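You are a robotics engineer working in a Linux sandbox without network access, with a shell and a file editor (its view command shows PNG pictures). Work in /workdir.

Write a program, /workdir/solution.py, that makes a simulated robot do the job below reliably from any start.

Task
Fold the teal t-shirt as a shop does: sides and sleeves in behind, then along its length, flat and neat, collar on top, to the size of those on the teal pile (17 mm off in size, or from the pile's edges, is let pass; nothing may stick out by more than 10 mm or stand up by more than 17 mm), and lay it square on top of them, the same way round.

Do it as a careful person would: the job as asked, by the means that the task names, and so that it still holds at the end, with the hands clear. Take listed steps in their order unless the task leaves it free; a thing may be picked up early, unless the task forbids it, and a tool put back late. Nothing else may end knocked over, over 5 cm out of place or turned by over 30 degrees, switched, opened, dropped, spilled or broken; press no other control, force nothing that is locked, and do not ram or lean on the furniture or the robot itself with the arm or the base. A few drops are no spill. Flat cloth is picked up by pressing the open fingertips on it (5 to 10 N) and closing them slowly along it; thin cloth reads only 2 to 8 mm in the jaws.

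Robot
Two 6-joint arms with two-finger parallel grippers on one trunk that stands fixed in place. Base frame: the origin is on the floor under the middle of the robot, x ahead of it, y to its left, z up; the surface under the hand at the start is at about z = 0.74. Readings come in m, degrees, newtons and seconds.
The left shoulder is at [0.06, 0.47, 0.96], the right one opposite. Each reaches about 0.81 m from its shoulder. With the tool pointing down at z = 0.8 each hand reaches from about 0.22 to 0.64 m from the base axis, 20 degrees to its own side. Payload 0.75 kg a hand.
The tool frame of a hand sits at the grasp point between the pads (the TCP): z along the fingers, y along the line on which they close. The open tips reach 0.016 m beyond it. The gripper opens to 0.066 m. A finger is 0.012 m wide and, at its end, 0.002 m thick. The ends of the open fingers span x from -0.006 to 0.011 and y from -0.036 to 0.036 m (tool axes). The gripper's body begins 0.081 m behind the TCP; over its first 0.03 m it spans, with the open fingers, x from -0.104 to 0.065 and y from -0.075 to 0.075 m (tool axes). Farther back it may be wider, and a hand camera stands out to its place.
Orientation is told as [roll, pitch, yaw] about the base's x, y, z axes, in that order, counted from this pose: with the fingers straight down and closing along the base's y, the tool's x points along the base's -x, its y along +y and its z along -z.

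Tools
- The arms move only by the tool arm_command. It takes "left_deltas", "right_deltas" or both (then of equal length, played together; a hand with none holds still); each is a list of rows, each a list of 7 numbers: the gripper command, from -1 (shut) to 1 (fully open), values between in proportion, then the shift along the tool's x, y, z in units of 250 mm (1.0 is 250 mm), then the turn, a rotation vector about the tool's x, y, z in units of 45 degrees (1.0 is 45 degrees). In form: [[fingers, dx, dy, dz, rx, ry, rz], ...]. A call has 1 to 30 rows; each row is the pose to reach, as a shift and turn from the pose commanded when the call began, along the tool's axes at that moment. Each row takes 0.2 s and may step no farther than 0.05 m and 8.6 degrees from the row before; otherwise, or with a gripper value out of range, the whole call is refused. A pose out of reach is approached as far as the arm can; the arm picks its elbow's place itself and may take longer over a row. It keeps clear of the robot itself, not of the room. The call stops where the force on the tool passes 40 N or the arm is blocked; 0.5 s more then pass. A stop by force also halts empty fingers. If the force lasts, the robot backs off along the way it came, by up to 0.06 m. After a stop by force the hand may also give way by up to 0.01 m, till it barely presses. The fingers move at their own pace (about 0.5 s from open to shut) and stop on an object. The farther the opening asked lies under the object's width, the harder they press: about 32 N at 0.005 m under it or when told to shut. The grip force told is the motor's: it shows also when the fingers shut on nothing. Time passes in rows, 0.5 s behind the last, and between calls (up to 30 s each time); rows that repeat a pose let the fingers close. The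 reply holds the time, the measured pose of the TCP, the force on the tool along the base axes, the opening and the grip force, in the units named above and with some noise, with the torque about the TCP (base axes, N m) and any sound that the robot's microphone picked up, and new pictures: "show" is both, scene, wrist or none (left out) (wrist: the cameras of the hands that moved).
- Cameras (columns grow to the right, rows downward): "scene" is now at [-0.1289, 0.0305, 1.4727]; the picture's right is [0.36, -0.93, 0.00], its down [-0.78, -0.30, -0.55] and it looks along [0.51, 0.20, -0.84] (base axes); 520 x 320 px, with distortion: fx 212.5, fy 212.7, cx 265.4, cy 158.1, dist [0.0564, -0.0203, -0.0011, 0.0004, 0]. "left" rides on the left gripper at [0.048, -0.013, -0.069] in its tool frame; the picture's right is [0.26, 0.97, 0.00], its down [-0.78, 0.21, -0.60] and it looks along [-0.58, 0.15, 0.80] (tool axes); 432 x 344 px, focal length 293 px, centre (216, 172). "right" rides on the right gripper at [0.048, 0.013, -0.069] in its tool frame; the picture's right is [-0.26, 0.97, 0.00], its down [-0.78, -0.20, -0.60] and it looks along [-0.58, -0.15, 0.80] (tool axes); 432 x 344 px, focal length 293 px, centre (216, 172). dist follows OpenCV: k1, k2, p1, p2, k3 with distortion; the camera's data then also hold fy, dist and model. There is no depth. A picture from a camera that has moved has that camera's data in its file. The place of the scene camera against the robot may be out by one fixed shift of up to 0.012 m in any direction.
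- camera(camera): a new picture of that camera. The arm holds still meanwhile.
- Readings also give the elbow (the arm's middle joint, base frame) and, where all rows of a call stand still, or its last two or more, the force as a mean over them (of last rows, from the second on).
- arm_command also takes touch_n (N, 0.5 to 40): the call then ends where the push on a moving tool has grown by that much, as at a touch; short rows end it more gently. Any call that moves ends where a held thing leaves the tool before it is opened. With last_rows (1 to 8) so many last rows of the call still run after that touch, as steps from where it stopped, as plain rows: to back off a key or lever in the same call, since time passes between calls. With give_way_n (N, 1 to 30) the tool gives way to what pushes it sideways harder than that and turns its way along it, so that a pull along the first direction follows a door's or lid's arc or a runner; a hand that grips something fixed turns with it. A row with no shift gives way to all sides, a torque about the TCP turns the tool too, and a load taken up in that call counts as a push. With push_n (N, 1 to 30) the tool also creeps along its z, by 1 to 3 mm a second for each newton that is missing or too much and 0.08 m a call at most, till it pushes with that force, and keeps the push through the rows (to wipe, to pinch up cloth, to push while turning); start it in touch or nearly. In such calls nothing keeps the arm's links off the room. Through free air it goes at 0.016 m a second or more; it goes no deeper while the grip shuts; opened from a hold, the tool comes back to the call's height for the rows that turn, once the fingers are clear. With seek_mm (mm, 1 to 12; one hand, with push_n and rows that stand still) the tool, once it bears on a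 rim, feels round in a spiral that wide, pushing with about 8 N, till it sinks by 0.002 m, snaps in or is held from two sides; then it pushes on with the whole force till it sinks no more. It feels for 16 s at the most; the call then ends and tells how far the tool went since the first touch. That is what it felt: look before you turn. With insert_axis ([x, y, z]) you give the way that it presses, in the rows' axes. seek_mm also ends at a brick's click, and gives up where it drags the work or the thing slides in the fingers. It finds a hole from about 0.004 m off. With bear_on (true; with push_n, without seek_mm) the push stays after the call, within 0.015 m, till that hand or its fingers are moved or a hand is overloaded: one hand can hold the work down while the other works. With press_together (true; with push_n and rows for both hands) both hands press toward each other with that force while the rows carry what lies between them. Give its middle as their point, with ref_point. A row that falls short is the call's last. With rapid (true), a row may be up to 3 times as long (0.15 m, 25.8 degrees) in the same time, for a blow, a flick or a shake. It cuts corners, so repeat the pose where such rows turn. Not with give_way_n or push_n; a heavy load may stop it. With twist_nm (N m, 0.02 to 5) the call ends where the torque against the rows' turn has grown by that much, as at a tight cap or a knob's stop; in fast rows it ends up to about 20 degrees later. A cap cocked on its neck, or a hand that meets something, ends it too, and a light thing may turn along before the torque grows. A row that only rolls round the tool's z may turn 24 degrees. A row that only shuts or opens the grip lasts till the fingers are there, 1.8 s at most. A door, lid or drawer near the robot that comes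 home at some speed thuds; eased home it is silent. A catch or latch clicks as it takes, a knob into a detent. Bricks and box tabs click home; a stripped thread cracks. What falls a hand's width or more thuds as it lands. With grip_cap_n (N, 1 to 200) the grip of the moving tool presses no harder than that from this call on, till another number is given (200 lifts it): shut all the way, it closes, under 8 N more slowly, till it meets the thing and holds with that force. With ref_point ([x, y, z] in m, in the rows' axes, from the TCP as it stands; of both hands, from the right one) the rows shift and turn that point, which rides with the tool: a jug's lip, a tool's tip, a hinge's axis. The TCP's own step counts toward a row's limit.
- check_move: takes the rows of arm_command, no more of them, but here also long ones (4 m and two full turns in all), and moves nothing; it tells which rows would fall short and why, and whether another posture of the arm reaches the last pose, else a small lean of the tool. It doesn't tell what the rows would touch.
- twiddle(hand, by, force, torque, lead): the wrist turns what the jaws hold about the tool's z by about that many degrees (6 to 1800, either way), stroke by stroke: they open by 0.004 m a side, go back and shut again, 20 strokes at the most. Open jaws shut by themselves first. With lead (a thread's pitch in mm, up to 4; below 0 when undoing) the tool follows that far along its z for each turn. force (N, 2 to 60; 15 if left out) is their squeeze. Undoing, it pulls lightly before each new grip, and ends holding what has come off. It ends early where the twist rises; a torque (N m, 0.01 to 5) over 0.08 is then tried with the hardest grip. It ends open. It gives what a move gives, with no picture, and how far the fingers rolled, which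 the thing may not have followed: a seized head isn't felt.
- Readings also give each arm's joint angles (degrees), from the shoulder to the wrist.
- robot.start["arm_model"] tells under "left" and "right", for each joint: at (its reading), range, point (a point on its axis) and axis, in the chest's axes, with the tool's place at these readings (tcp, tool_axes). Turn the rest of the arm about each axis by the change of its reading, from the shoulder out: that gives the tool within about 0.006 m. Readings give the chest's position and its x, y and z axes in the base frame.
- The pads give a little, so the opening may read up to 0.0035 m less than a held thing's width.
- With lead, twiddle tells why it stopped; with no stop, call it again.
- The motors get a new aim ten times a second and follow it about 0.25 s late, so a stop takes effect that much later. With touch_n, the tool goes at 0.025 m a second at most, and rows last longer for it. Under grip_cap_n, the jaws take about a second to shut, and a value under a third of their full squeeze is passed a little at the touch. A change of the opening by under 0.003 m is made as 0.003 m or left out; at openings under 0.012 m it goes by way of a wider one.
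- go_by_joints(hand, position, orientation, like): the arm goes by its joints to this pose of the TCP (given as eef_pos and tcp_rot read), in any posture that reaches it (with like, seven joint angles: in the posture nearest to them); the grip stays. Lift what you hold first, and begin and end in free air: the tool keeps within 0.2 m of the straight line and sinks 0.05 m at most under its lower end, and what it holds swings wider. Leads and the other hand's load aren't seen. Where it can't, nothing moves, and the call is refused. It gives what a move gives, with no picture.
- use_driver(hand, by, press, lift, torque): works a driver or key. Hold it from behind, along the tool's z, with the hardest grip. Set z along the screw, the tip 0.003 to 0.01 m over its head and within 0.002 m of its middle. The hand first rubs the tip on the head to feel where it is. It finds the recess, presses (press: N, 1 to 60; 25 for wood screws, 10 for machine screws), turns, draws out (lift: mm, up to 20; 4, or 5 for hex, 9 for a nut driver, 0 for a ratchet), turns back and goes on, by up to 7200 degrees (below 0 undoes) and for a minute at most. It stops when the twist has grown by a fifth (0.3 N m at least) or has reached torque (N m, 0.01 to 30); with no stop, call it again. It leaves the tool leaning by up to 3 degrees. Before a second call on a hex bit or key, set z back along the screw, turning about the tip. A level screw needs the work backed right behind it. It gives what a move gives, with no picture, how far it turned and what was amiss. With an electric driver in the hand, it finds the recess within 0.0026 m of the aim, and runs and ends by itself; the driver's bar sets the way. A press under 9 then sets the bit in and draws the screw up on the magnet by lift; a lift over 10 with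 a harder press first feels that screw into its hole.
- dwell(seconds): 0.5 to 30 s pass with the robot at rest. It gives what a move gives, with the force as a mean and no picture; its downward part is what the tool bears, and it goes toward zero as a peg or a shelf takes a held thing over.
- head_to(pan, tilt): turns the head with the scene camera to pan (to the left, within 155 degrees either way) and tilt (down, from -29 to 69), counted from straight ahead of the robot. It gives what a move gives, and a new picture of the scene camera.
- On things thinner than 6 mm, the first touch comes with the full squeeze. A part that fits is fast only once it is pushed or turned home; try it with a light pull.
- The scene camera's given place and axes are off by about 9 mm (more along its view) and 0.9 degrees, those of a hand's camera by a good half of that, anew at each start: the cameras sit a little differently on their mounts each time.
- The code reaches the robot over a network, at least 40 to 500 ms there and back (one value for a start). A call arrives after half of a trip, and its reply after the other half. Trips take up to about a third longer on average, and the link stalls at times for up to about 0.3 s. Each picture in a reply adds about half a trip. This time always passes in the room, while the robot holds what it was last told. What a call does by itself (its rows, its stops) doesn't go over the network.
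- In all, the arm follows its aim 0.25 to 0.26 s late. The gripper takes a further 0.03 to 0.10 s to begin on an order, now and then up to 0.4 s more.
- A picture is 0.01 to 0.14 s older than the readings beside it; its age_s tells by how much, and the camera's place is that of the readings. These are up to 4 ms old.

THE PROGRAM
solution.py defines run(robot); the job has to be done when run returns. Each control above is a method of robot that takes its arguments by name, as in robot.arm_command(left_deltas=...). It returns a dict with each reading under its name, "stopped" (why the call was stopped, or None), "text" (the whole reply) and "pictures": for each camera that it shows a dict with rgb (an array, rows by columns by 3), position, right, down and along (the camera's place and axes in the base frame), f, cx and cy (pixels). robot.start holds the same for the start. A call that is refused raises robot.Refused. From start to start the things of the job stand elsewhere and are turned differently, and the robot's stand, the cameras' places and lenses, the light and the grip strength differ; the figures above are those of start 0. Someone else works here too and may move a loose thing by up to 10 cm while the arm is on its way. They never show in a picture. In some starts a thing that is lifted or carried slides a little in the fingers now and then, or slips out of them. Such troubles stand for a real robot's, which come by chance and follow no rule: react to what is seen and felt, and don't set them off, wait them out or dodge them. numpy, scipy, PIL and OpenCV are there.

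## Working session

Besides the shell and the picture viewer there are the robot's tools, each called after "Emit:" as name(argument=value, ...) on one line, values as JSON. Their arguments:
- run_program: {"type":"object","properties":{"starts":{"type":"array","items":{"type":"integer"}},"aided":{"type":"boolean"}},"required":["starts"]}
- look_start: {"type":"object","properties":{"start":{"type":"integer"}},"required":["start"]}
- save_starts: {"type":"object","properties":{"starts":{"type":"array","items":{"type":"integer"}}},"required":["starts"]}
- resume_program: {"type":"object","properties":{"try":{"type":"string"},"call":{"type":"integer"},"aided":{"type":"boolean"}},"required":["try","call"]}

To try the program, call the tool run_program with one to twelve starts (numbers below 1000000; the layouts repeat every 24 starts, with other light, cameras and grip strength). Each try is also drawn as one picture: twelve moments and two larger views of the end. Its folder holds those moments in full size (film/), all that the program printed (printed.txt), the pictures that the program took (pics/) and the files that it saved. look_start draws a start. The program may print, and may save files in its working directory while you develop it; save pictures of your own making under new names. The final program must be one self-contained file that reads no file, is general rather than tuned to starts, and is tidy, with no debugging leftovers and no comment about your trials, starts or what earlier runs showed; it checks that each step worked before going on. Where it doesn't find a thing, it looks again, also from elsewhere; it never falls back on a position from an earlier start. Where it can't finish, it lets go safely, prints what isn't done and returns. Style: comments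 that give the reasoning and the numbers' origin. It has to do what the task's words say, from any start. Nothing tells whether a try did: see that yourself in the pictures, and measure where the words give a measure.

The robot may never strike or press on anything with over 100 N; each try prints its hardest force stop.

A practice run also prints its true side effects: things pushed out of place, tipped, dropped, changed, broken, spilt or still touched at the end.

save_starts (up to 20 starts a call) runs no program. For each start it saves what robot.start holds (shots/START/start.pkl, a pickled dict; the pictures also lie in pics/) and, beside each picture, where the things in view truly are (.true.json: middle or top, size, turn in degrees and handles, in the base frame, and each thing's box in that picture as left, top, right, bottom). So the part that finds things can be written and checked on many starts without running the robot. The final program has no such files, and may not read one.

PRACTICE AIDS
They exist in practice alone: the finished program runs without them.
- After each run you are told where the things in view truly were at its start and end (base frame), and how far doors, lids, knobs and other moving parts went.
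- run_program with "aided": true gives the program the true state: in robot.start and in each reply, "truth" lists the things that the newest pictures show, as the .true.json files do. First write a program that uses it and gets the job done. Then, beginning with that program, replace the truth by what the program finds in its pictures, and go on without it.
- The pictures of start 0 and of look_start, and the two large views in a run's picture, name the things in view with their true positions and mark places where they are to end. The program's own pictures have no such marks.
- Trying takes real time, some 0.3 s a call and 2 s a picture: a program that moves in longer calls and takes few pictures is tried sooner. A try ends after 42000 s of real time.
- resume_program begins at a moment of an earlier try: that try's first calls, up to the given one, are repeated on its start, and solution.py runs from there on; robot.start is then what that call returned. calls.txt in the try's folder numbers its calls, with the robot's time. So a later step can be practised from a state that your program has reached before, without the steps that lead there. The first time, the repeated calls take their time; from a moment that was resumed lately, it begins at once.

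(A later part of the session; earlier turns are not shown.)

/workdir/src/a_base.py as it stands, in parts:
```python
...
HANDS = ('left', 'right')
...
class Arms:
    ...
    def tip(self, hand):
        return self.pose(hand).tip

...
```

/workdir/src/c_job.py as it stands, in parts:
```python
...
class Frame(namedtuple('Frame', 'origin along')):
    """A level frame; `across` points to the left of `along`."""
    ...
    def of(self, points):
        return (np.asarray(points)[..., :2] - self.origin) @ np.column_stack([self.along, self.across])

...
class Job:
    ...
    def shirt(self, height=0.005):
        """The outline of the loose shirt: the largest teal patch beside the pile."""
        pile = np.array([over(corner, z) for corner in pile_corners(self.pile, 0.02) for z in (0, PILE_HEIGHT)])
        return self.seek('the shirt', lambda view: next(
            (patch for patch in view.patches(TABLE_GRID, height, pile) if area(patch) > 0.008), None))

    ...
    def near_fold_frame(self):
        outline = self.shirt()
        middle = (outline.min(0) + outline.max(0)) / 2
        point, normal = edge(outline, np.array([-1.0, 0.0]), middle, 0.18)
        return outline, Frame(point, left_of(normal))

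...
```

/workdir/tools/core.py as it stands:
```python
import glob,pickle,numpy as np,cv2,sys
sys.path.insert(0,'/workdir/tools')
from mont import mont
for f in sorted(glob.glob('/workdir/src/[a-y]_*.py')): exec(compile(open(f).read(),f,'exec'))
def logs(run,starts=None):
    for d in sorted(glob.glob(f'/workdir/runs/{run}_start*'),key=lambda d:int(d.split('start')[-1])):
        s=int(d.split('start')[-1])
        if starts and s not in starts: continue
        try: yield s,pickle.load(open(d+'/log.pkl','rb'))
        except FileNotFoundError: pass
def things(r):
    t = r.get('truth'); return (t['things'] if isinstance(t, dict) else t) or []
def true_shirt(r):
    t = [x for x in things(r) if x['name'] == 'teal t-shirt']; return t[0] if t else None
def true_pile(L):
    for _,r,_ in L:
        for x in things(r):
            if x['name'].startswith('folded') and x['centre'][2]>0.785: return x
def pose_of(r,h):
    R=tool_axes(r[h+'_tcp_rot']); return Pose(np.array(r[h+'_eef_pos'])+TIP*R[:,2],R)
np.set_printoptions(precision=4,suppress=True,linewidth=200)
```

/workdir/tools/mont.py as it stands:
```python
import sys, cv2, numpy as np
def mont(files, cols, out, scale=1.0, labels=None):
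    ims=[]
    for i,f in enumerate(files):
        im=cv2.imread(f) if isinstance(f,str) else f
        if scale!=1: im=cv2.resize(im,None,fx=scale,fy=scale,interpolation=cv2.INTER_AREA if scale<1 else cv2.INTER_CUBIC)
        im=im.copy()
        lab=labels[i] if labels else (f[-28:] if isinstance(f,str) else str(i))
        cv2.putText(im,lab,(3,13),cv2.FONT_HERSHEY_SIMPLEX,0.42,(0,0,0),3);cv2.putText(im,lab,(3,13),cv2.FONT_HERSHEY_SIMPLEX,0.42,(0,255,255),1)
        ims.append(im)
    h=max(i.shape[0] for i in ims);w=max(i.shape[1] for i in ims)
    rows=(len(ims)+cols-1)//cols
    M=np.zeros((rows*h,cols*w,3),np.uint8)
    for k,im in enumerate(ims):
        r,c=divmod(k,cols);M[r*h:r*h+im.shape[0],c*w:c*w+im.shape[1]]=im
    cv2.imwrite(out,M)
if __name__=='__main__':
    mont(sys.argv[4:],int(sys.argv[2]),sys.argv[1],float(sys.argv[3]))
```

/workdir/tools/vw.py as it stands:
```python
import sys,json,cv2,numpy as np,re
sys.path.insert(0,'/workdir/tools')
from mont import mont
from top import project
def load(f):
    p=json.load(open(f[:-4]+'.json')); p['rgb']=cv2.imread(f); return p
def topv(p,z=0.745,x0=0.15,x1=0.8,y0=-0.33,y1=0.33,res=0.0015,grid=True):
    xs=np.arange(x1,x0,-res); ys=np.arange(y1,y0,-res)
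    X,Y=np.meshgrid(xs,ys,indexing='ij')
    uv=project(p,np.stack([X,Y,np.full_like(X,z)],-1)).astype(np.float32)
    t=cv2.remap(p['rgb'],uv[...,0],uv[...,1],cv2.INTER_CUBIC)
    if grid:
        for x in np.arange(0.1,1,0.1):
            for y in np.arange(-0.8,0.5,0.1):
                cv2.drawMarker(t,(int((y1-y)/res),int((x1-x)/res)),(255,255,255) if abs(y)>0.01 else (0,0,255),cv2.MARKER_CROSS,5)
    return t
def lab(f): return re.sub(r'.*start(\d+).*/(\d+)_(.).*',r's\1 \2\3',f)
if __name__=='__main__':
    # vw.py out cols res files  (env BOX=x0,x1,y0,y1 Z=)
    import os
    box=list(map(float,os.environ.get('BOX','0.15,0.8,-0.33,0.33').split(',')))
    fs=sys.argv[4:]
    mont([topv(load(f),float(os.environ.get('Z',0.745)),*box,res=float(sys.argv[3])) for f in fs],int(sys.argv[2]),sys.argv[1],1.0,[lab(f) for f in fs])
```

View /tmp/a.png

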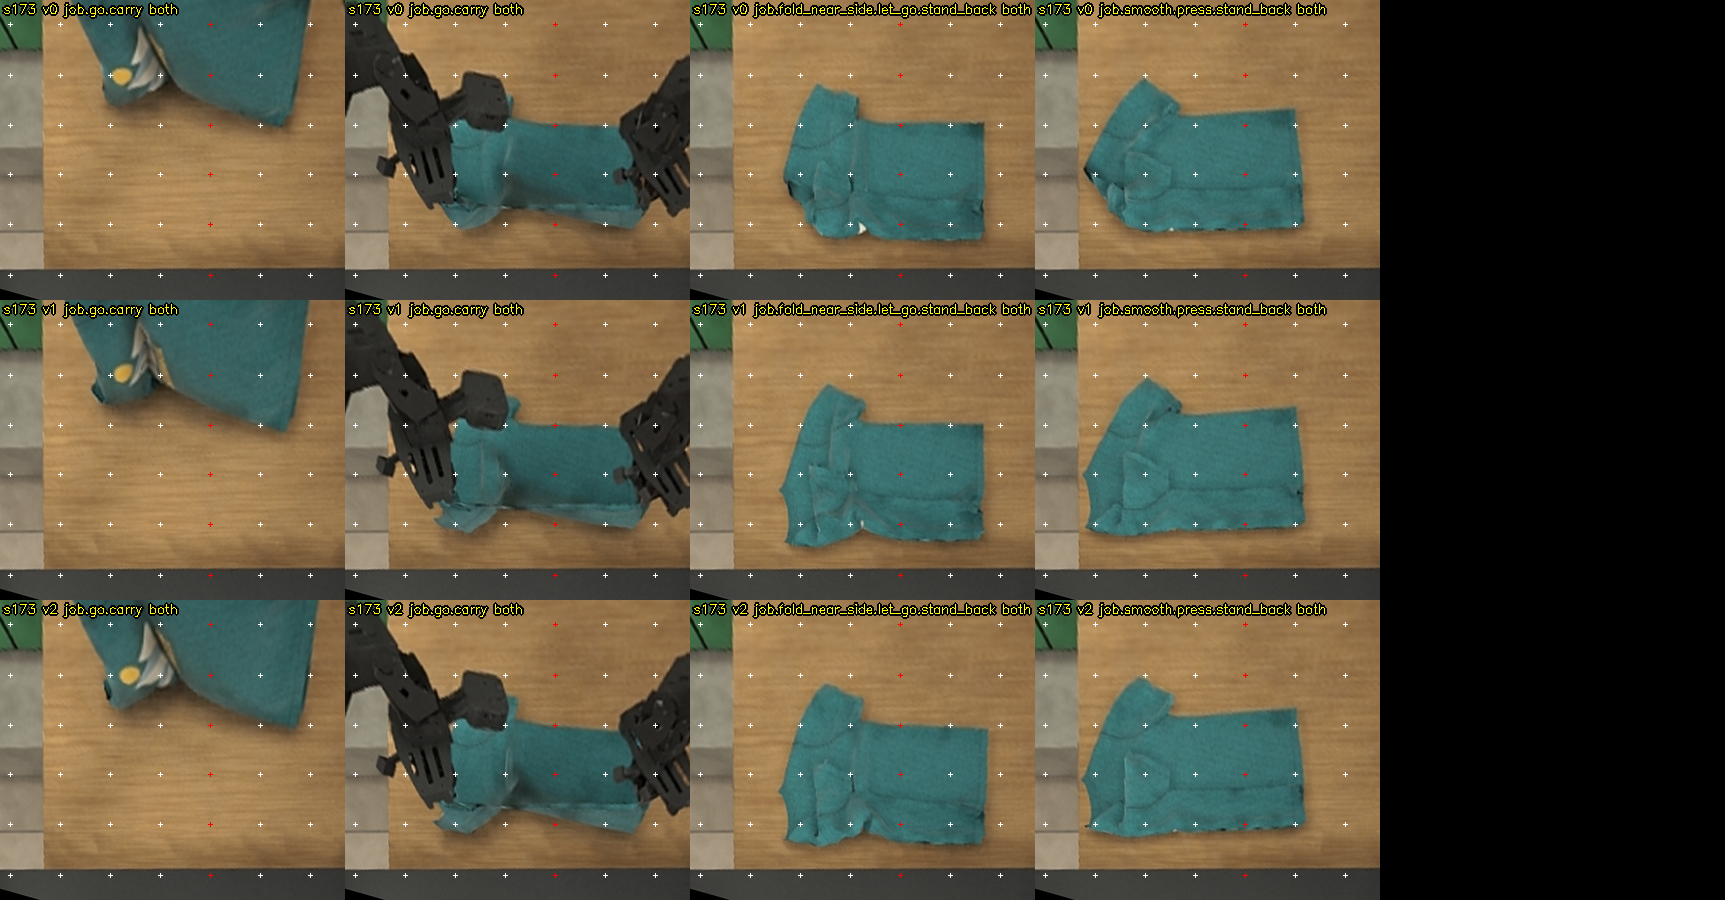

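```bash
cd /workdir && cp -r src src_old73 && sed -i "s/last(r'job\\\\.stage')/last(r'(^|\\\\.)stage\\\\.')/" tools/u4.py && grep -n "stage" tools/u4.py | head -3 && python3 tools/u4.py 073 2>&1 | tail -40
```

```text
10:    for name,i,h,sg in (('strip',last('fold_far_side'),0.01,-1),('stage',last(r'(^|\.)stage\.'),0.015,1),('laid',last('turn_onto_pile'),0.075,1)):
172 strip len 420 W [171 177 178 175 176 175 175 175 172 169 164 159] near [81 88 89 87 89 88 88 89 88 88 87 86]
172 stage len 232 W [193 190 192 190 188 191 187] near [98 93 97 96 94 97 94]
172 laid len 241 W [182 191 187 183 179 177 184] near [89 96 95 91 90 91 95]
174 strip len 399 W [171 176 176 175 173 175 177 174 169 165 161 159] near [85 88 88 88 86 88 91 91 91 90 90 89]
174 stage len 214 W [173 175 173 176 179 182   0] near [86 86 87 87 89 91  0]
174 laid len 223 W [183 183 181 181 182 183 173] near [92 92 91 90 91 92 85]
175 strip len 401 W [172 176 175 173 171 173 173 173 171 168 164 164] near [85 88 88 87 86 86 87 87 87 87 86 87]
175 stage len 216 W [182 185 188 191 190 190  86] near [90 92 94 96 94 93 86]
175 laid len 227 W [199 203 197 190 183 180 171] near [106 104 101  98  95  94  89]
176 strip len 408 W [178 179 178 175 173 173 173 172 171 171 169 167] near [88 90 89 88 86 86 87 88 90 91 91 92]
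176 stage len 216 W [177 179 179 179 182 182  50] near [88 90 89 88 91 93 49]
177 strip len 400 W [175 178 175 174 172 172 174 173 171 165 160 160] near [88 90 87 87 86 86 89 90 90 90 90 90]
177 stage len 213 W [189 189 192 196 198 194   0] near [94 94 94 97 99 98  0]
177 laid len 219 W [187 195 189 188 185 187 139] near [96 97 96 94 93 96 53]
178 strip len 408 W [168 171 171 169 165 166 166 165 165 164 163 162] near [83 85 87 85 82 83 84 84 85 85 85 86]
178 stage len 217 W [167 173 178 182 186 183 163] near [84 89 90 91 93 94 87]
178 laid len 224 W [192 200 192 184 180 182 172] near [ 93 100  96  91  90  90  82]
179 strip len 413 W [169 169 168 165 163 161 164 164 162 160 157 154] near [84 84 85 83 81 80 84 84 83 82 81 79]
179 stage len 223 W [175 175 177 177 175 175 150] near [88 88 87 87 87 90 82]
179 laid len 226 W [190 191 186 176 175 173 155] near [95 96 95 88 89 88 82]
180 strip len 388 W [160 159 163 157 155 153 153 152 150 147 147 144] near [80 80 85 79 77 76 77 76 74 73 72 69]
180 stage len 217 W [159 158 160 163 163 157 114] near [79 79 80 82 81 76 63]
180 laid len 233 W [179 185 177 171 170 168 165] near [94 91 90 86 85 85 80]
181 strip len 416 W [172 172 166 162 160 159 159 158 156 154 153 151] near [87 87 83 80 80 80 82 82 83 83 85 85]
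181 stage len 215 W [178 174 171 170 175 170   0] near [90 88 85 84 88 87  0]
181 laid len 225 W [185 197 187 177 168 160 164] near [100 100  95  90  85  83  84]
182 strip len 404 W [162 170 170 170 171 171 174 175 175 172 170 167] near [79 85 85 85 85 85 89 92 93 94 95 95]
182 stage len 218 W [179 180 183 189 192 186 168] near [89 90 92 94 96 93 78]
182 laid len 232 W [190 189 190 183 184 178 170] near [94 95 93 92 90 88 81]
183 strip len 378 W [155 156 155 154 154 153 151 151 151 149 148 119] near [76 78 79 77 76 77 77 78 78 78 77 47]
183 stage len 213 W [157 158 162 164 163 169   0] near [79 79 80 82 82 82  0]
183 laid len 222 W [188 190 187 180  88 176 152] near [94 94 92 91 88 85 67]
```

View /tmp/a.png

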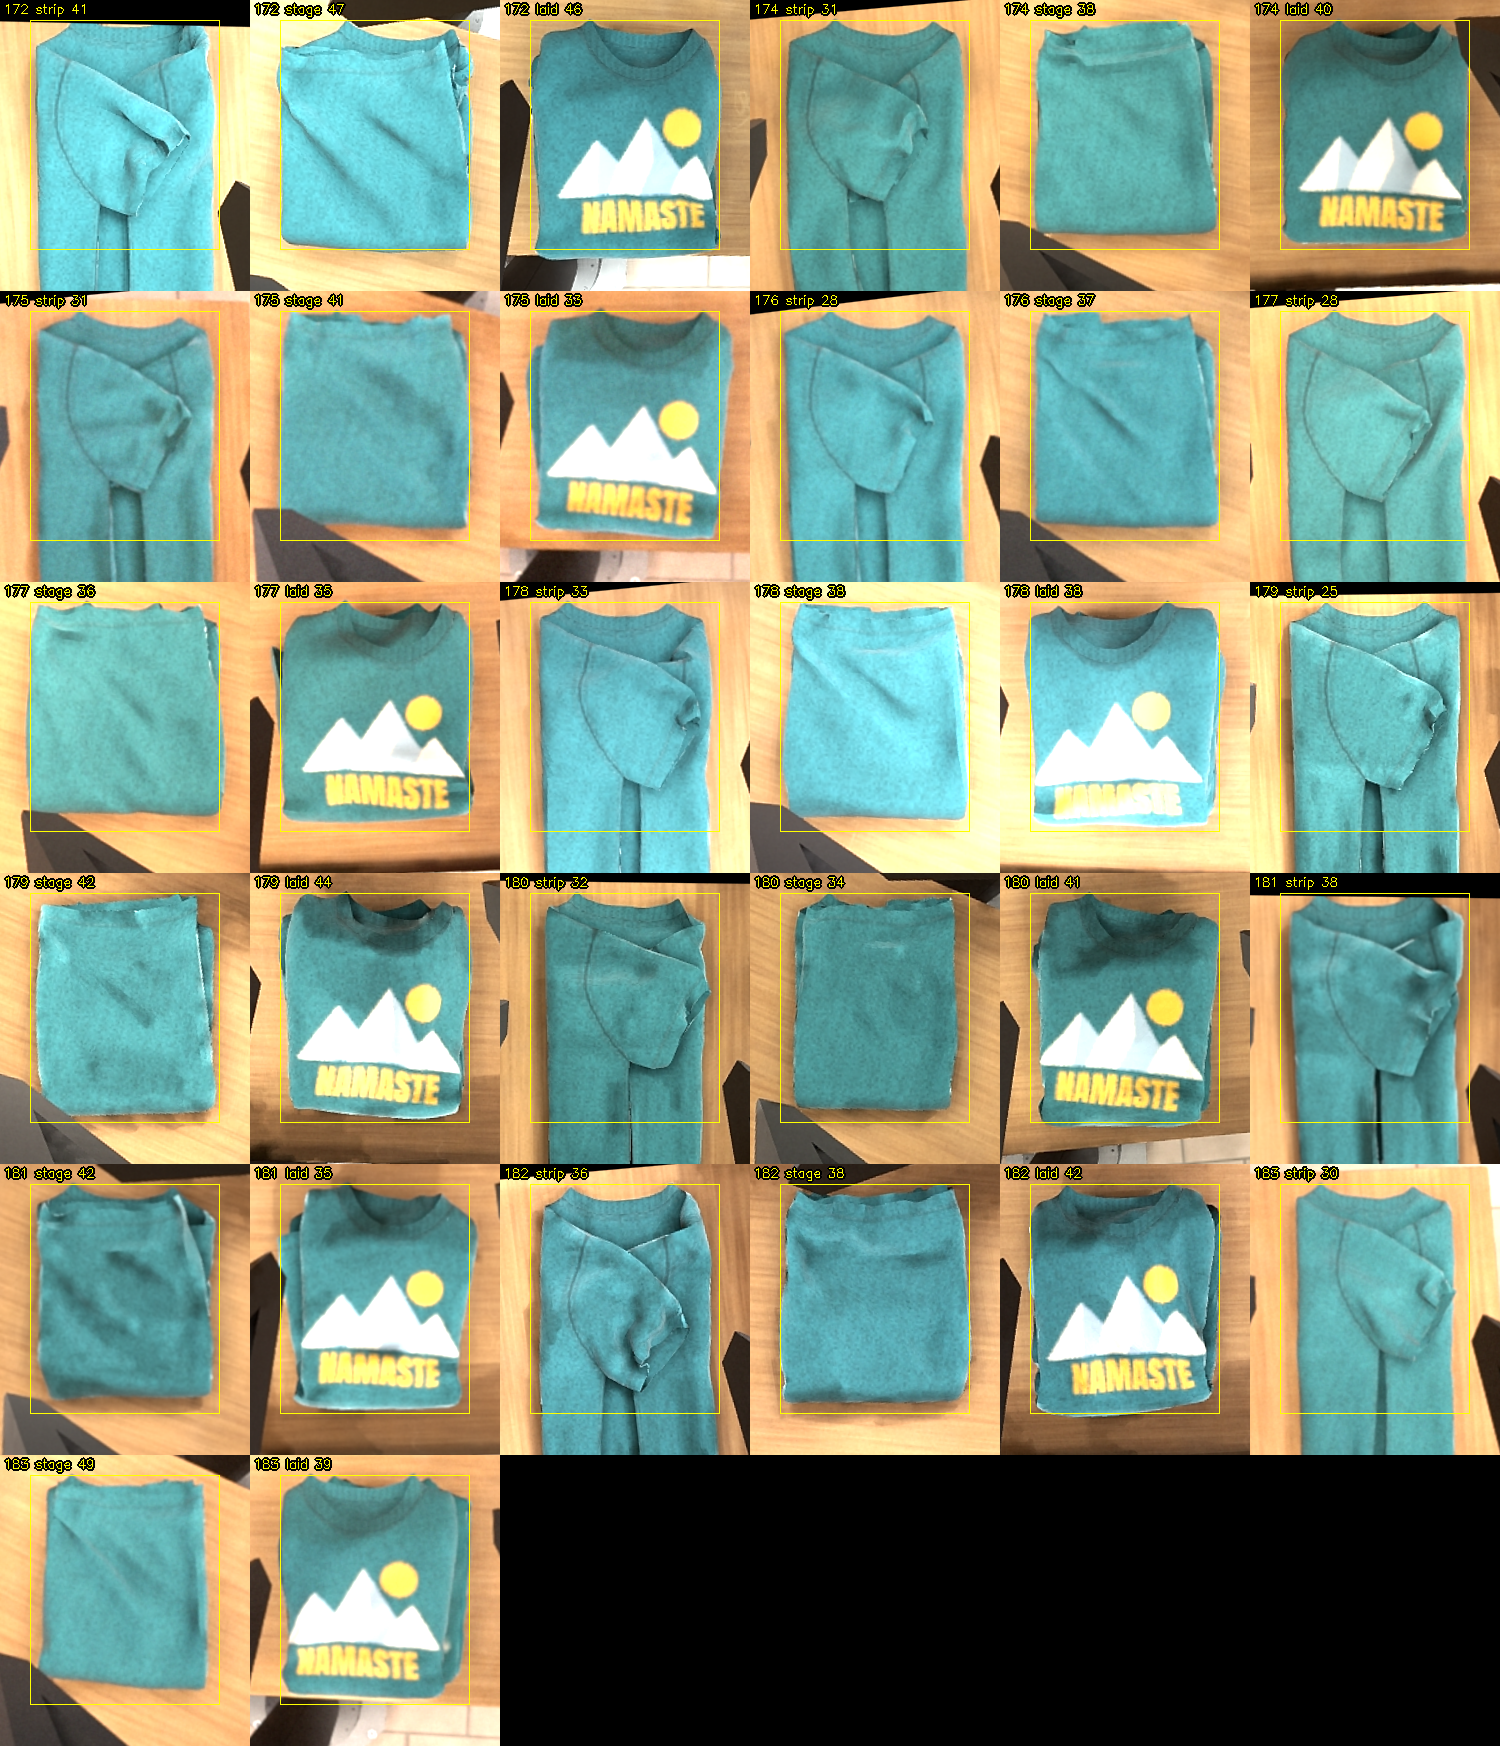

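```bash
cd /workdir && BOX=0.18,0.62,-0.36,0.38 Z=0.75 python3 tools/pics.py /tmp/a.png 4 1.25 073 'top:fold_far_side.carry:-1,top:fold_length.carry:-1,top:turn_onto_pile.carry:-2,top:turn_onto_pile.carry:-1' 172,177,180,181,183
```

```text
(no output)
```

View /tmp/a.png

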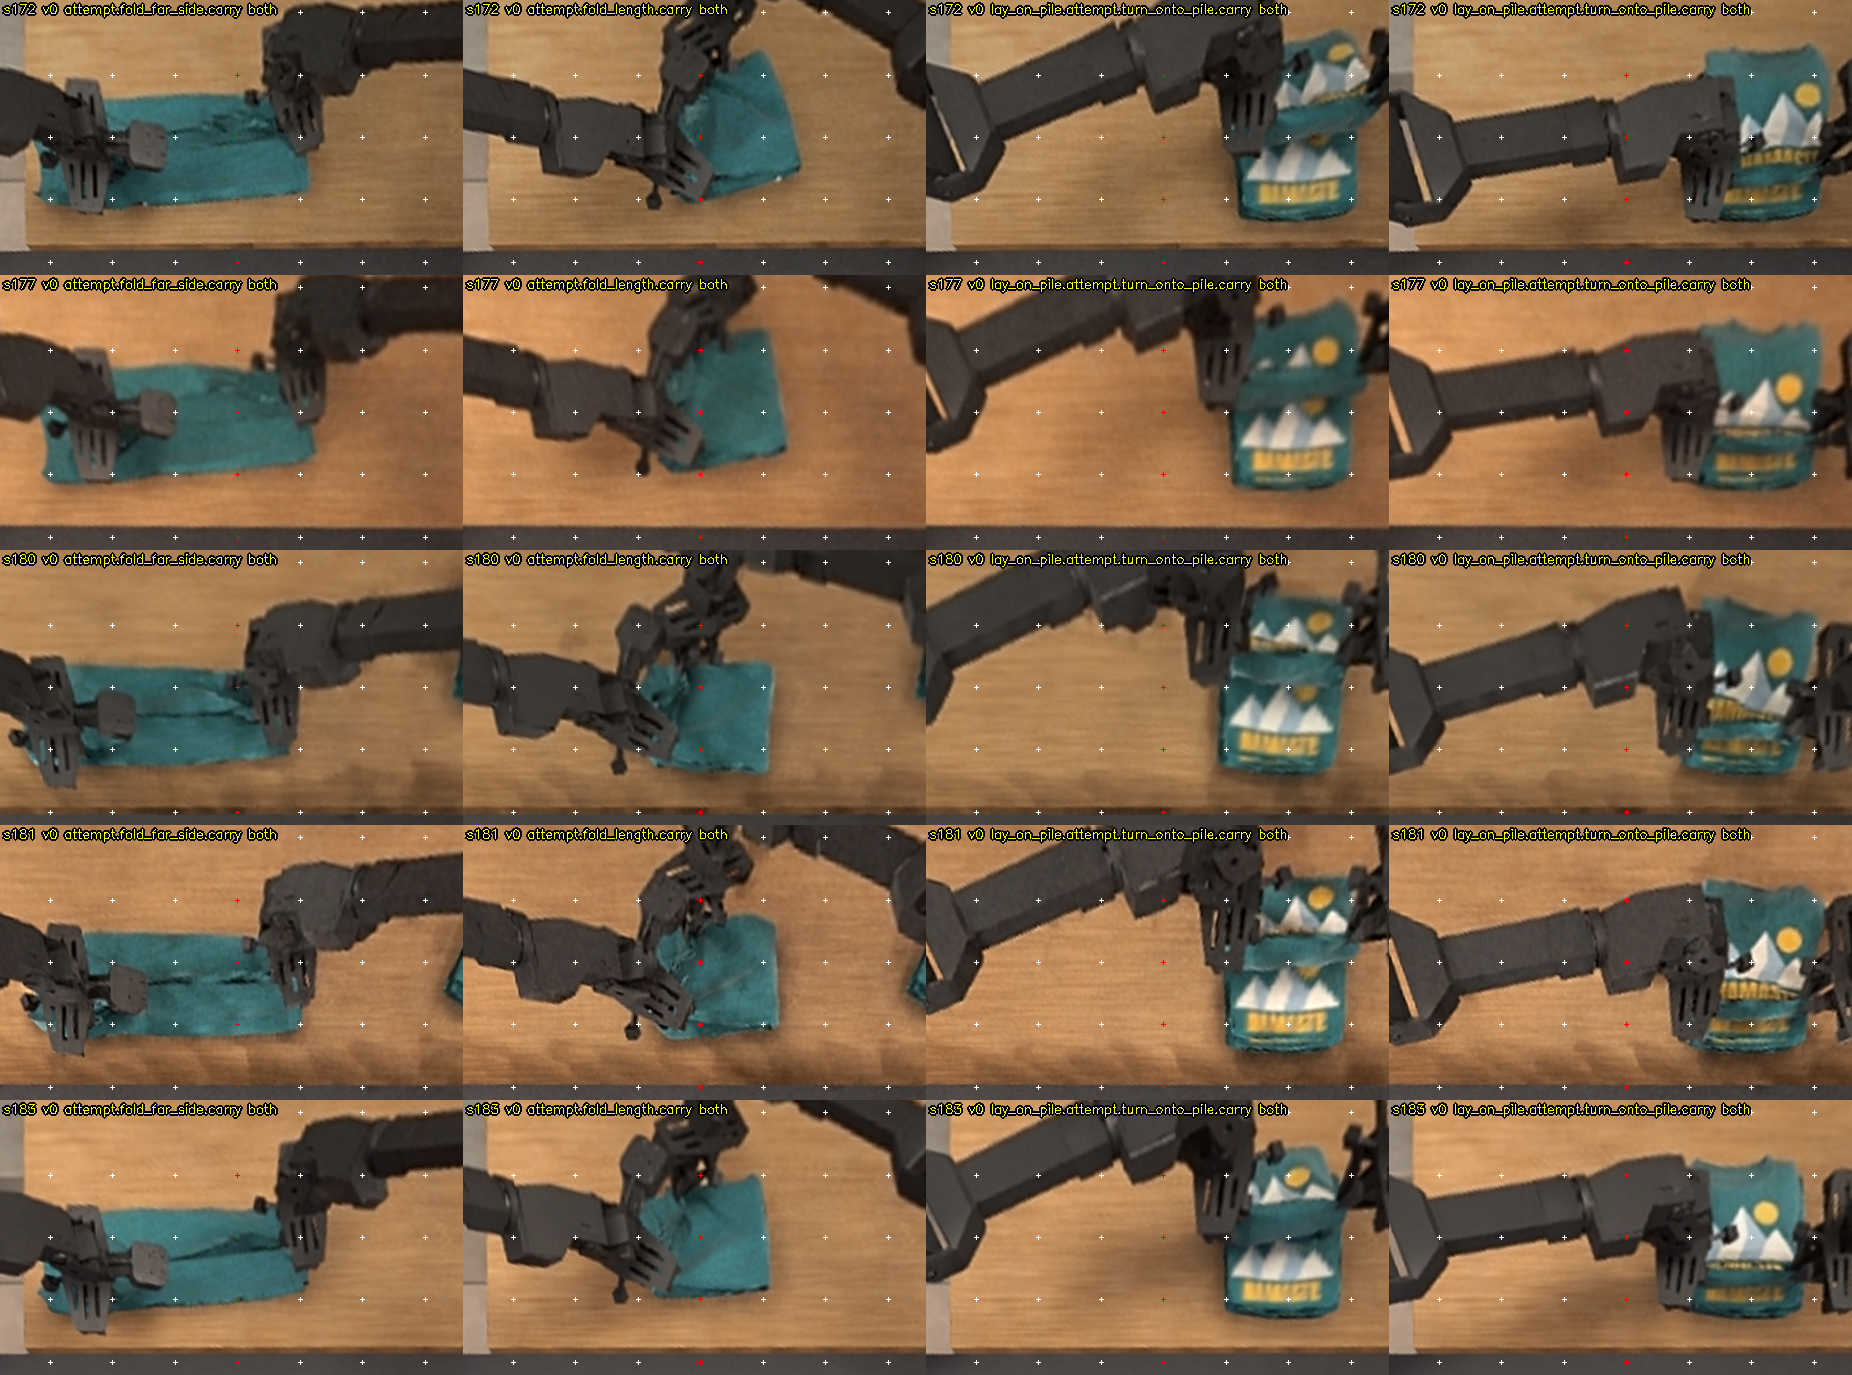

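```bash
cd /workdir && cat > tools/y2.py <<'E'
exec(open('tools/core.py').read())
class R:
    def __init__(s,r): s.start=r
def jobat(run,s,r):
    j=Job(R(r)); j.correction,p=pickle.load(open(f'/workdir/runs/{run}_start{s}/state.pkl','rb')); j.pile=Frame(*p); return j
if __name__=='__main__':
 for run in sys.argv[1].split(','):
  for s,L in logs(run):
    k=[i for i,(t,r,_) in enumerate(L) if 'fold_far_side' in t]
    if not k: continue
    pin=[i for i in k if 'pinch!' in L[i][0]][-1]; car=[i for i in k if 'carry' in L[i][0]][-1]; end=k[-1]
    j=jobat(run,s,L[pin][1]); _,f=j.near_fold_frame(); tips={h:f.of(j.arms.tip(h)) for h in HANDS}
    T=true_shirt(L[pin][1]); oc=np.array(T['own_corners'])
    far=lambda a:a[np.argmax(a[:,0])]
    tc,th=f.of(far(oc[2:])),f.of(far(oc[:2]))
    out=[]
    for i in (car,end):
        o=jobat(run,s,L[i][1]).shirt(0.008); pl=np.array([-0.12,-0.06,0,0.06,0.12,0.18])
        a,c=f.of(o).T
        W=[np.ptp(c[np.abs(a-p)<0.005]) if (np.abs(a-p)<0.005).any() else 0 for p in pl]; N=np.min(c[np.abs(a)<0.005])
        out.append((np.round(1000*np.array(W)).astype(int).tolist(),round(1000*N)))
    j2=jobat(run,s,L[car][1]); oc2=np.array(true_shirt(L[car][1])['own_corners']); ic=2+np.argmax(oc[2:,0]); ih=np.argmax(oc[:2,0])
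    oc3=np.array(true_shirt(L[end][1])['own_corners'])
    mm=lambda v:round(1000*v)
    print(run,s,*out,'| tip/true at pinch',mm(tips['left'][1]),mm(tc[1]),mm(tips['right'][1]),mm(th[1]),'| at end',mm(f.of(j2.arms.tip('left'))[1]),mm(f.of(oc2[ic])[1]),mm(f.of(oc3[ic])[1]),'/',mm(f.of(j2.arms.tip('right'))[1]),mm(f.of(oc2[ih])[1]),mm(f.of(oc3[ih])[1]))
E
python3 tools/y2.py 073; for s in 172 174 175 176 177 178 179 180 181 182 183; do echo $s $(awk '/fold_far_side.pinch both/{f=1} f&&/corner_close_up/{print $3,$4,$5,$7,$8,$9,$10}' runs/073_start$s/log.txt | head -6 | tr '\n' '|'); done
```

```text
073 172 ([0, 170, 173, 169, 165, 153], -4) ([169, 172, 175, 173, 169, 159], -4) | tip/true at pinch 295 294 208 210 | at end 42 38 33 / 98 104 91
073 174 ([0, 176, 179, 167, 155, 131], -5) ([179, 177, 181, 171, 161, 151], -5) | tip/true at pinch 302 298 219 221 | at end 33 36 36 / 86 83 80
073 175 ([18, 174, 176, 168, 160, 88], -3) ([180, 176, 176, 170, 162, 160], -3) | tip/true at pinch 313 307 224 223 | at end 19 27 28 / 82 83 80
073 176 ([16, 176, 172, 166, 160, 156], 1) ([184, 178, 173, 170, 165, 160], 1) | tip/true at pinch 301 300 208 210 | at end 32 39 32 / 98 97 84
073 177 ([0, 171, 171, 167, 153, 145], -2) ([173, 175, 173, 171, 161, 155], -2) | tip/true at pinch 303 298 205 205 | at end 33 36 30 / 100 100 83
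073 178 ([0, 165, 167, 165, 161, 147], -3) ([175, 167, 169, 167, 167, 159], -3) | tip/true at pinch 317 315 224 225 | at end 17 19 15 / 82 81 79
073 179 ([0, 167, 167, 165, 161, 151], -3) ([175, 169, 167, 165, 161, 155], -3) | tip/true at pinch 320 316 207 209 | at end 15 23 18 / 98 100 78
073 180 ([156, 156, 152, 150, 140, 48], -4) ([158, 156, 158, 154, 146, 138], -6) | tip/true at pinch 322 318 231 234 | at end 13 14 8 / 75 75 66
073 181 ([168, 160, 162, 162, 160, 90], -3) ([170, 162, 164, 166, 160, 154], -5) | tip/true at pinch 319 315 220 223 | at end 16 19 10 / 86 91 76
073 182 ([0, 169, 173, 176, 170, 157], -3) ([172, 172, 173, 177, 174, 161], -3) | tip/true at pinch 301 300 212 213 | at end 35 28 31 / 91 94 90
073 183 ([0, 157, 155, 150, 143, 143], -2) ([161, 161, 157, 155, 145, 144], -2) | tip/true at pinch 325 323 221 223 | at end 9 13 13 / 84 83 69
172 left [0.5955, 0.235] [0.5901 0.2295] |right [0.5296, -0.0896] [ 0.522 -0.09 ]|left [0.3164, -0.1052] [ 0.3138 -0.0932] |right [0.4656, -0.0876] [ 0.4564 -0.0837] |left [0.4897, 0.1386] [0.478 0.1433] |right [0.4447, -0.0357] [ 0.4422 -0.0363] |
174 left [0.5987, 0.249] [0.5955 0.235 ] |right [0.5327, -0.0803] [ 0.5332 -0.0909] |left [0.3188, -0.1072] [ 0.3163 -0.1072] |right [0.4577, -0.0894] [ 0.4601 -0.1008] |left [0.4964, 0.1517] [0.49 0.1425] |right [0.4562, -0.0238] [ 0.4497 -0.039 ]|
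175 left [0.6075, 0.233] [0.6043 0.2195] |right [0.5316, -0.0916] [ 0.5289 -0.0946] |left [0.3046, -0.1034] [ 0.293 -0.113] |right [0.4603, -0.0943] [ 0.4568 -0.0956] |left [0.4987, 0.1428] [0.4995 0.132 ] |right [0.4496, -0.0304] [ 0.4429 -0.0403] |
176 left [0.6008, 0.2444] [0.5907 0.2269] |right [0.5305, -0.0865] [ 0.5303 -0.0944] |left [0.5907, 0.2269] [0.5886 0.2374] |left [0.3237, -0.1123] [ 0.314 -0.1245] |right [0.4656, -0.0932] [ 0.4692 -0.1052] |
177 left [0.6015, 0.241] [0.6013 0.2245] |right [0.5285, -0.086] [ 0.5316 -0.0917] |left [0.333, -0.1083] [ 0.3196 -0.1196] |right [0.4692, -0.0912] [ 0.4713 -0.0946] |left [0.4957, 0.148] [0.5048 0.1467] |right [0.4447, -0.0247] [ 0.4433 -0.0409] |
178 left [0.6035, 0.235] [0.6008 0.2265] |right [0.5296, -0.0892] [ 0.5347 -0.0906] |left [0.3157, -0.104] [ 0.3115 -0.1137] |right [0.4603, -0.0943] [ 0.4618 -0.0974] |left [0.4987, 0.145] [0.5023 0.1342] |right [0.446, -0.0272] [ 0.4458 -0.033 ]|
179 left [0.6115, 0.239] [0.6118 0.232 ] |right [0.5292, -0.0892] [ 0.5303 -0.0902] |left [0.3224, -0.1036] [ 0.3169 -0.1262] |right [0.4656, -0.0932] [ 0.465 -0.0946] |left [0.5147, 0.1299] [0.512 0.1144] |right [0.4466, -0.0367] [ 0.4394 -0.0331] |
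180 left [0.6056, 0.228] [0.6094 0.2179] |right [0.5212, -0.0896] [ 0.5303 -0.0955] |left [0.3088, -0.1032] [ 0.3131 -0.1187] |right [0.4403, -0.0923] [ 0.4477 -0.0987] |left [0.4946, 0.1418] [0.5034 0.1333] |right [0.4299, -0.0261] [ 0.4427 -0.0202] |
181 left [0.6135, 0.227] [0.6174 0.2245] |right [0.53, -0.0945] [ 0.5266 -0.0946] |left [0.3068, -0.0952] [ 0.3055 -0.1048] |right [0.4472, -0.0972] [ 0.445 -0.0945] |left [0.4913, 0.1424] [0.5011 0.1353] |right [0.4329, -0.0278] [ 0.4356 -0.0249] |
182 left [0.6, 0.246] [0.5928 0.2346] |right [0.5336, -0.0812] [ 0.5334 -0.0883] |left [0.324, -0.1056] [ 0.324 -0.0832] |right [0.4705, -0.085] [ 0.468 -0.089] |left [0.324, -0.0832] [ 0.3307 -0.085 ]|left [0.3307, -0.085] [ 0.3396 -0.0896] |
183 left [0.5998, 0.227] [0.6121 0.221 ] |right [0.5285, -0.09] [ 0.5345 -0.094 ]|left [0.3193, -0.1047] [ 0.3235 -0.13 ]|right [0.4507, -0.0983] [ 0.4587 -0.101 ]|left [0.5013, 0.1337] [0.4952 0.1254] |right [0.4337, -0.0331] [ 0.4391 -0.0332] |
```

```bash
cd /workdir; ls; wc -l src/*; cat src/a_base.py
```

```text
__pycache__
build.sh
exp
log.txt
pics
runs
shots
solution.py
src
src_old44
src_old62
src_old64
src_old65
src_old68
src_old69
src_old70
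src_old73
start0
tools
v
   205 src/a_base.py
   163 src/b_vision.py
   736 src/c_job.py
   328 src/c_job_v024.bak
   439 src/c_job_v036.bak
    98 src/z_dev.py
  1969 total
"""Folds the teal t-shirt and lays it on the teal pile."""
import math
import re
from collections import namedtuple

import cv2
import numpy as np
from scipy.optimize import least_squares
from scipy.spatial.transform import Rotation
from scipy.stats import siegelslopes

HANDS = ('left', 'right')
SIDE = {'left': 1, 'right': -1}
SHOULDER = {hand: np.array([0.06, 0.47 * SIDE[hand], 0.96]) for hand in HANDS}
TABLE = 0.74
TIP = 0.016          # the fingertips reach this far beyond the TCP
OPEN = 0.066
UP = np.array([0.0, 0.0, 1.0])

# Where a hand is to be: its fingertips, its tool axes and its opening (None keeps it).
Pose = namedtuple('Pose', 'tip axes gap', defaults=[None])


class Trouble(Exception):
    """A step did not work."""


# ---------------------------------------------------------------- geometry

def unit(v):
    return v / np.linalg.norm(v)


def heading(v):
    return math.degrees(math.atan2(v[1], v[0]))


def direction(degrees):
    return np.array([math.cos(math.radians(degrees)), math.sin(math.radians(degrees))])


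def left_of(v):
    return np.array([-v[1], v[0]])


def wrap(degrees):
    return (degrees + 180) % 360 - 180


def over(xy, height):
    """The point at this height over the table."""
    return np.array([xy[0], xy[1], TABLE + height])


def tool_axes(roll_pitch_yaw):
    return Rotation.from_euler('xyz', roll_pitch_yaw, degrees=True).as_matrix() @ np.diag([-1.0, 1.0, -1.0])


def leaned(axes, toward, degrees):
    """The same tool with its wrist leaning toward a level direction."""
    return Rotation.from_rotvec(np.append(left_of(toward), 0) * math.radians(degrees)).as_matrix() @ axes


def pitched(yaw, degrees=0.0):
    """Fingers pointing down and this far ahead; the two fingertips stay level."""
    return leaned(tool_axes([0, 0, yaw]), -direction(yaw), degrees)


def bearing(hand, point):
    return heading(np.asarray(point)[:2] - SHOULDER[hand][:2])


def posture(hand, tip, axes):
    """The span from shoulder to wrist (m), the shoulder's dip, the wrist's bend and the last joint's twist.

    From the arm model: the wrist lies 0.2 m behind the TCP, the upper arm is 0.306 m long and
    cranked by 11.3 degrees, and the forearm is 0.3 m long.
    """
    wrist = tip - (0.2 + TIP) * axes[:, 2] - SHOULDER[hand]
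    span = np.linalg.norm(wrist)
    dip = math.acos(wrist[2] / span) - math.acos(min(1.0, (0.3058 ** 2 + span ** 2 - 0.3 ** 2) / (2 * 0.3058 * span)))
    forearm = unit(wrist - 0.3058 * np.append(math.sin(dip) * unit(wrist[:2]), math.cos(dip)))
    hinge = np.cross(forearm, axes[:, 2])
    return (span, math.degrees(dip) - 11.3, math.degrees(math.acos(np.clip(forearm @ axes[:, 2], -1, 1))),
            math.degrees(math.atan2(hinge @ axes[:, 0], hinge @ axes[:, 1])))


def twist(hand, pose):
    return posture(hand, pose.tip, pose.axes)[3]


def slack(hand, tip, axes):
    """How far a pose is inside the arm's reach (m; a degree at a joint counts as a millimetre).

    The shoulder dips by 70 degrees and the wrist bends by 126; 3 degrees of each are kept in hand.
    """
    span, dip, bend, _ = posture(hand, tip, axes)
    return min(0.6 - span, 0.001 * (67 - dip), 0.001 * (123 - bend))


def reaching(hand, tip, axes, least=0.0, gap=None):
    """The pose with the least lean toward the hand's shoulder that is within reach."""
    tip = np.asarray(tip, float)
    back = -direction(bearing(hand, tip))
    # Of the poses that reach, max takes the first.
    return max((Pose(tip, leaned(axes, back, lean), gap) for lean in np.arange(least, 80, 2.0)),
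               key=lambda pose: min(slack(hand, tip, pose.axes), 0.004))


def level(hand, tip, yaw, pitch):
    """Tool axes that reach with the least change of pitch, so that both fingertips touch down together."""
    sign = 1 if abs(wrap(bearing(hand, tip) - yaw)) <= 90 else -1
    # Pressing aims some 15 mm beyond the table; of the pitches that reach there, max takes the first.
    return max((pitched(yaw, tried) for tried in np.arange(pitch, 52 * sign, 2.0 * sign)),
               key=lambda axes: min(slack(hand, tip + 0.015 * axes[:, 2], axes), 0.002))


# ---------------------------------------------------------------- motion

class Arms:
    """Moves the hands along lines between poses and keeps the newest readings."""

    def __init__(self, robot):
        self.robot = robot
        self.reading = robot.start
        self.aim = {hand: self.pose(hand)._replace(gap=OPEN) for hand in HANDS}

    def pose(self, hand):
        axes = tool_axes(self.reading[hand + '_tcp_rot'])
        return Pose(np.array(self.reading[hand + '_eef_pos']) + TIP * axes[:, 2], axes)

    def tip(self, hand):
        return self.pose(hand).tip

    def gap(self, hand):
        return self.reading[hand + '_finger_gap']

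    def holds(self, hand):
        """Shut on nothing the jaws read 0; a mere edge of cloth reads 0.5 mm, a big wad still under 20 mm."""
        return 0.0002 < self.gap(hand) < 0.02

    def move(self, *stations, step=0.048, turn=8.4, **options):
        """Goes through the stations, each {hand: Pose}, by at most step (m) and turn (degrees) a row."""
        hands = list(stations[0])
        rows = {hand: [self.aim[hand]] for hand in hands}
        for station in stations:
            legs = {hand: self._leg(hand, rows[hand][-1], station[hand]) for hand in hands}
            count = max(1, *(math.ceil(max(length / step, angle / turn)) for length, angle, _ in legs.values()))
            for hand in hands:
                rows[hand] += [legs[hand][2](i / count) for i in range(1, count + 1)]
        show = options.pop('show', 'none')
        total = len(rows[hands[0]]) - 1
        # A call takes 30 rows; the fast turns of free moves are kept under half a turn a call.
        most = 30 if 'push_n' in options else 21
        for first in range(0, total, most):
            last = min(first + most, total)
            deltas = {hand + '_deltas': [self._row(rows[hand][first], pose) for pose in rows[hand][first + 1:last + 1]]
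                      for hand in hands}
            self.reading = self.robot.arm_command(**deltas, **options, show=show if last == total else 'none')
            shortfall = {hand: float(metres) for hand, metres in
                         re.findall(r'(left|right) hand out of reach.*?short by ([\d.]+) m', self.reading['text'])}
            # Falling short by no more than the arms sag anyway does no harm.
            cut_short = self.reading['stopped'] or max(shortfall.values(), default=0) > 0.02
            for hand in hands:
                self.aim[hand] = rows[hand][last]
                if cut_short or shortfall.get(hand, 0) > 0.008 or 'push_n' in options:
                    # Such a call ends elsewhere than its rows say, and the next one counts from there.
                    self.aim[hand] = self.pose(hand)._replace(gap=self.aim[hand].gap)
            if cut_short:
                return False
        return True

    def free(self, hand, pose):
        """Gets a hand that was stopped back to a pose in free air: up and open first, then by its joints."""
        stuck = self.pose(hand)
        self.move({hand: Pose(stuck.tip - 0.03 * stuck.axes[:, 2] + 0.08 * UP, stuck.axes, OPEN)})
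        angles = Rotation.from_matrix(pose.axes @ np.diag([-1.0, 1.0, -1.0])).as_euler('xyz', degrees=True)
        self.reading = self.robot.go_by_joints(hand=hand, position=(pose.tip - TIP * pose.axes[:, 2]).tolist(),
                                               orientation=angles.tolist(), like=[0, 0, 0, 90, 0, 60, 0])
        self.aim[hand] = pose
        if self.reading['stopped']:
            raise Trouble('a hand is stuck')

    @staticmethod
    def _leg(hand, start, end):
        """Length, turn and course of the straight way of the TCP between two poses."""
        begin = start.tip - TIP * start.axes[:, 2]
        shift = end.tip - TIP * end.axes[:, 2] - begin
        spin = Rotation.from_matrix(start.axes.T @ end.axes).as_rotvec()
        turn = twist(hand, start) - twist(hand, end) + bearing(hand, end.tip) - bearing(hand, start.tip)
        if abs(turn) > 120 and turn * (start.axes @ spin)[2] < 0:
            spin *= 1 - 2 * math.pi / np.linalg.norm(spin)      # the short way round would pass the joint's end
        opening = 0.0 if end.gap is None else end.gap - start.gap

        def at(share):
            axes = start.axes @ Rotation.from_rotvec(spin * share).as_matrix()
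            return Pose(begin + shift * share + TIP * axes[:, 2], axes, start.gap + opening * share)
        return np.linalg.norm(shift), math.degrees(np.linalg.norm(spin)), at

    @staticmethod
    def _row(origin, pose):
        shift = origin.axes.T @ (pose.tip - origin.tip - TIP * (pose.axes - origin.axes)[:, 2])
        spin = Rotation.from_matrix(origin.axes.T @ pose.axes).as_rotvec(degrees=True)
        return [float(v) for v in (np.clip(2 * pose.gap / OPEN - 1, -1, 1), *(shift / 0.25), *(spin / 45))]
```

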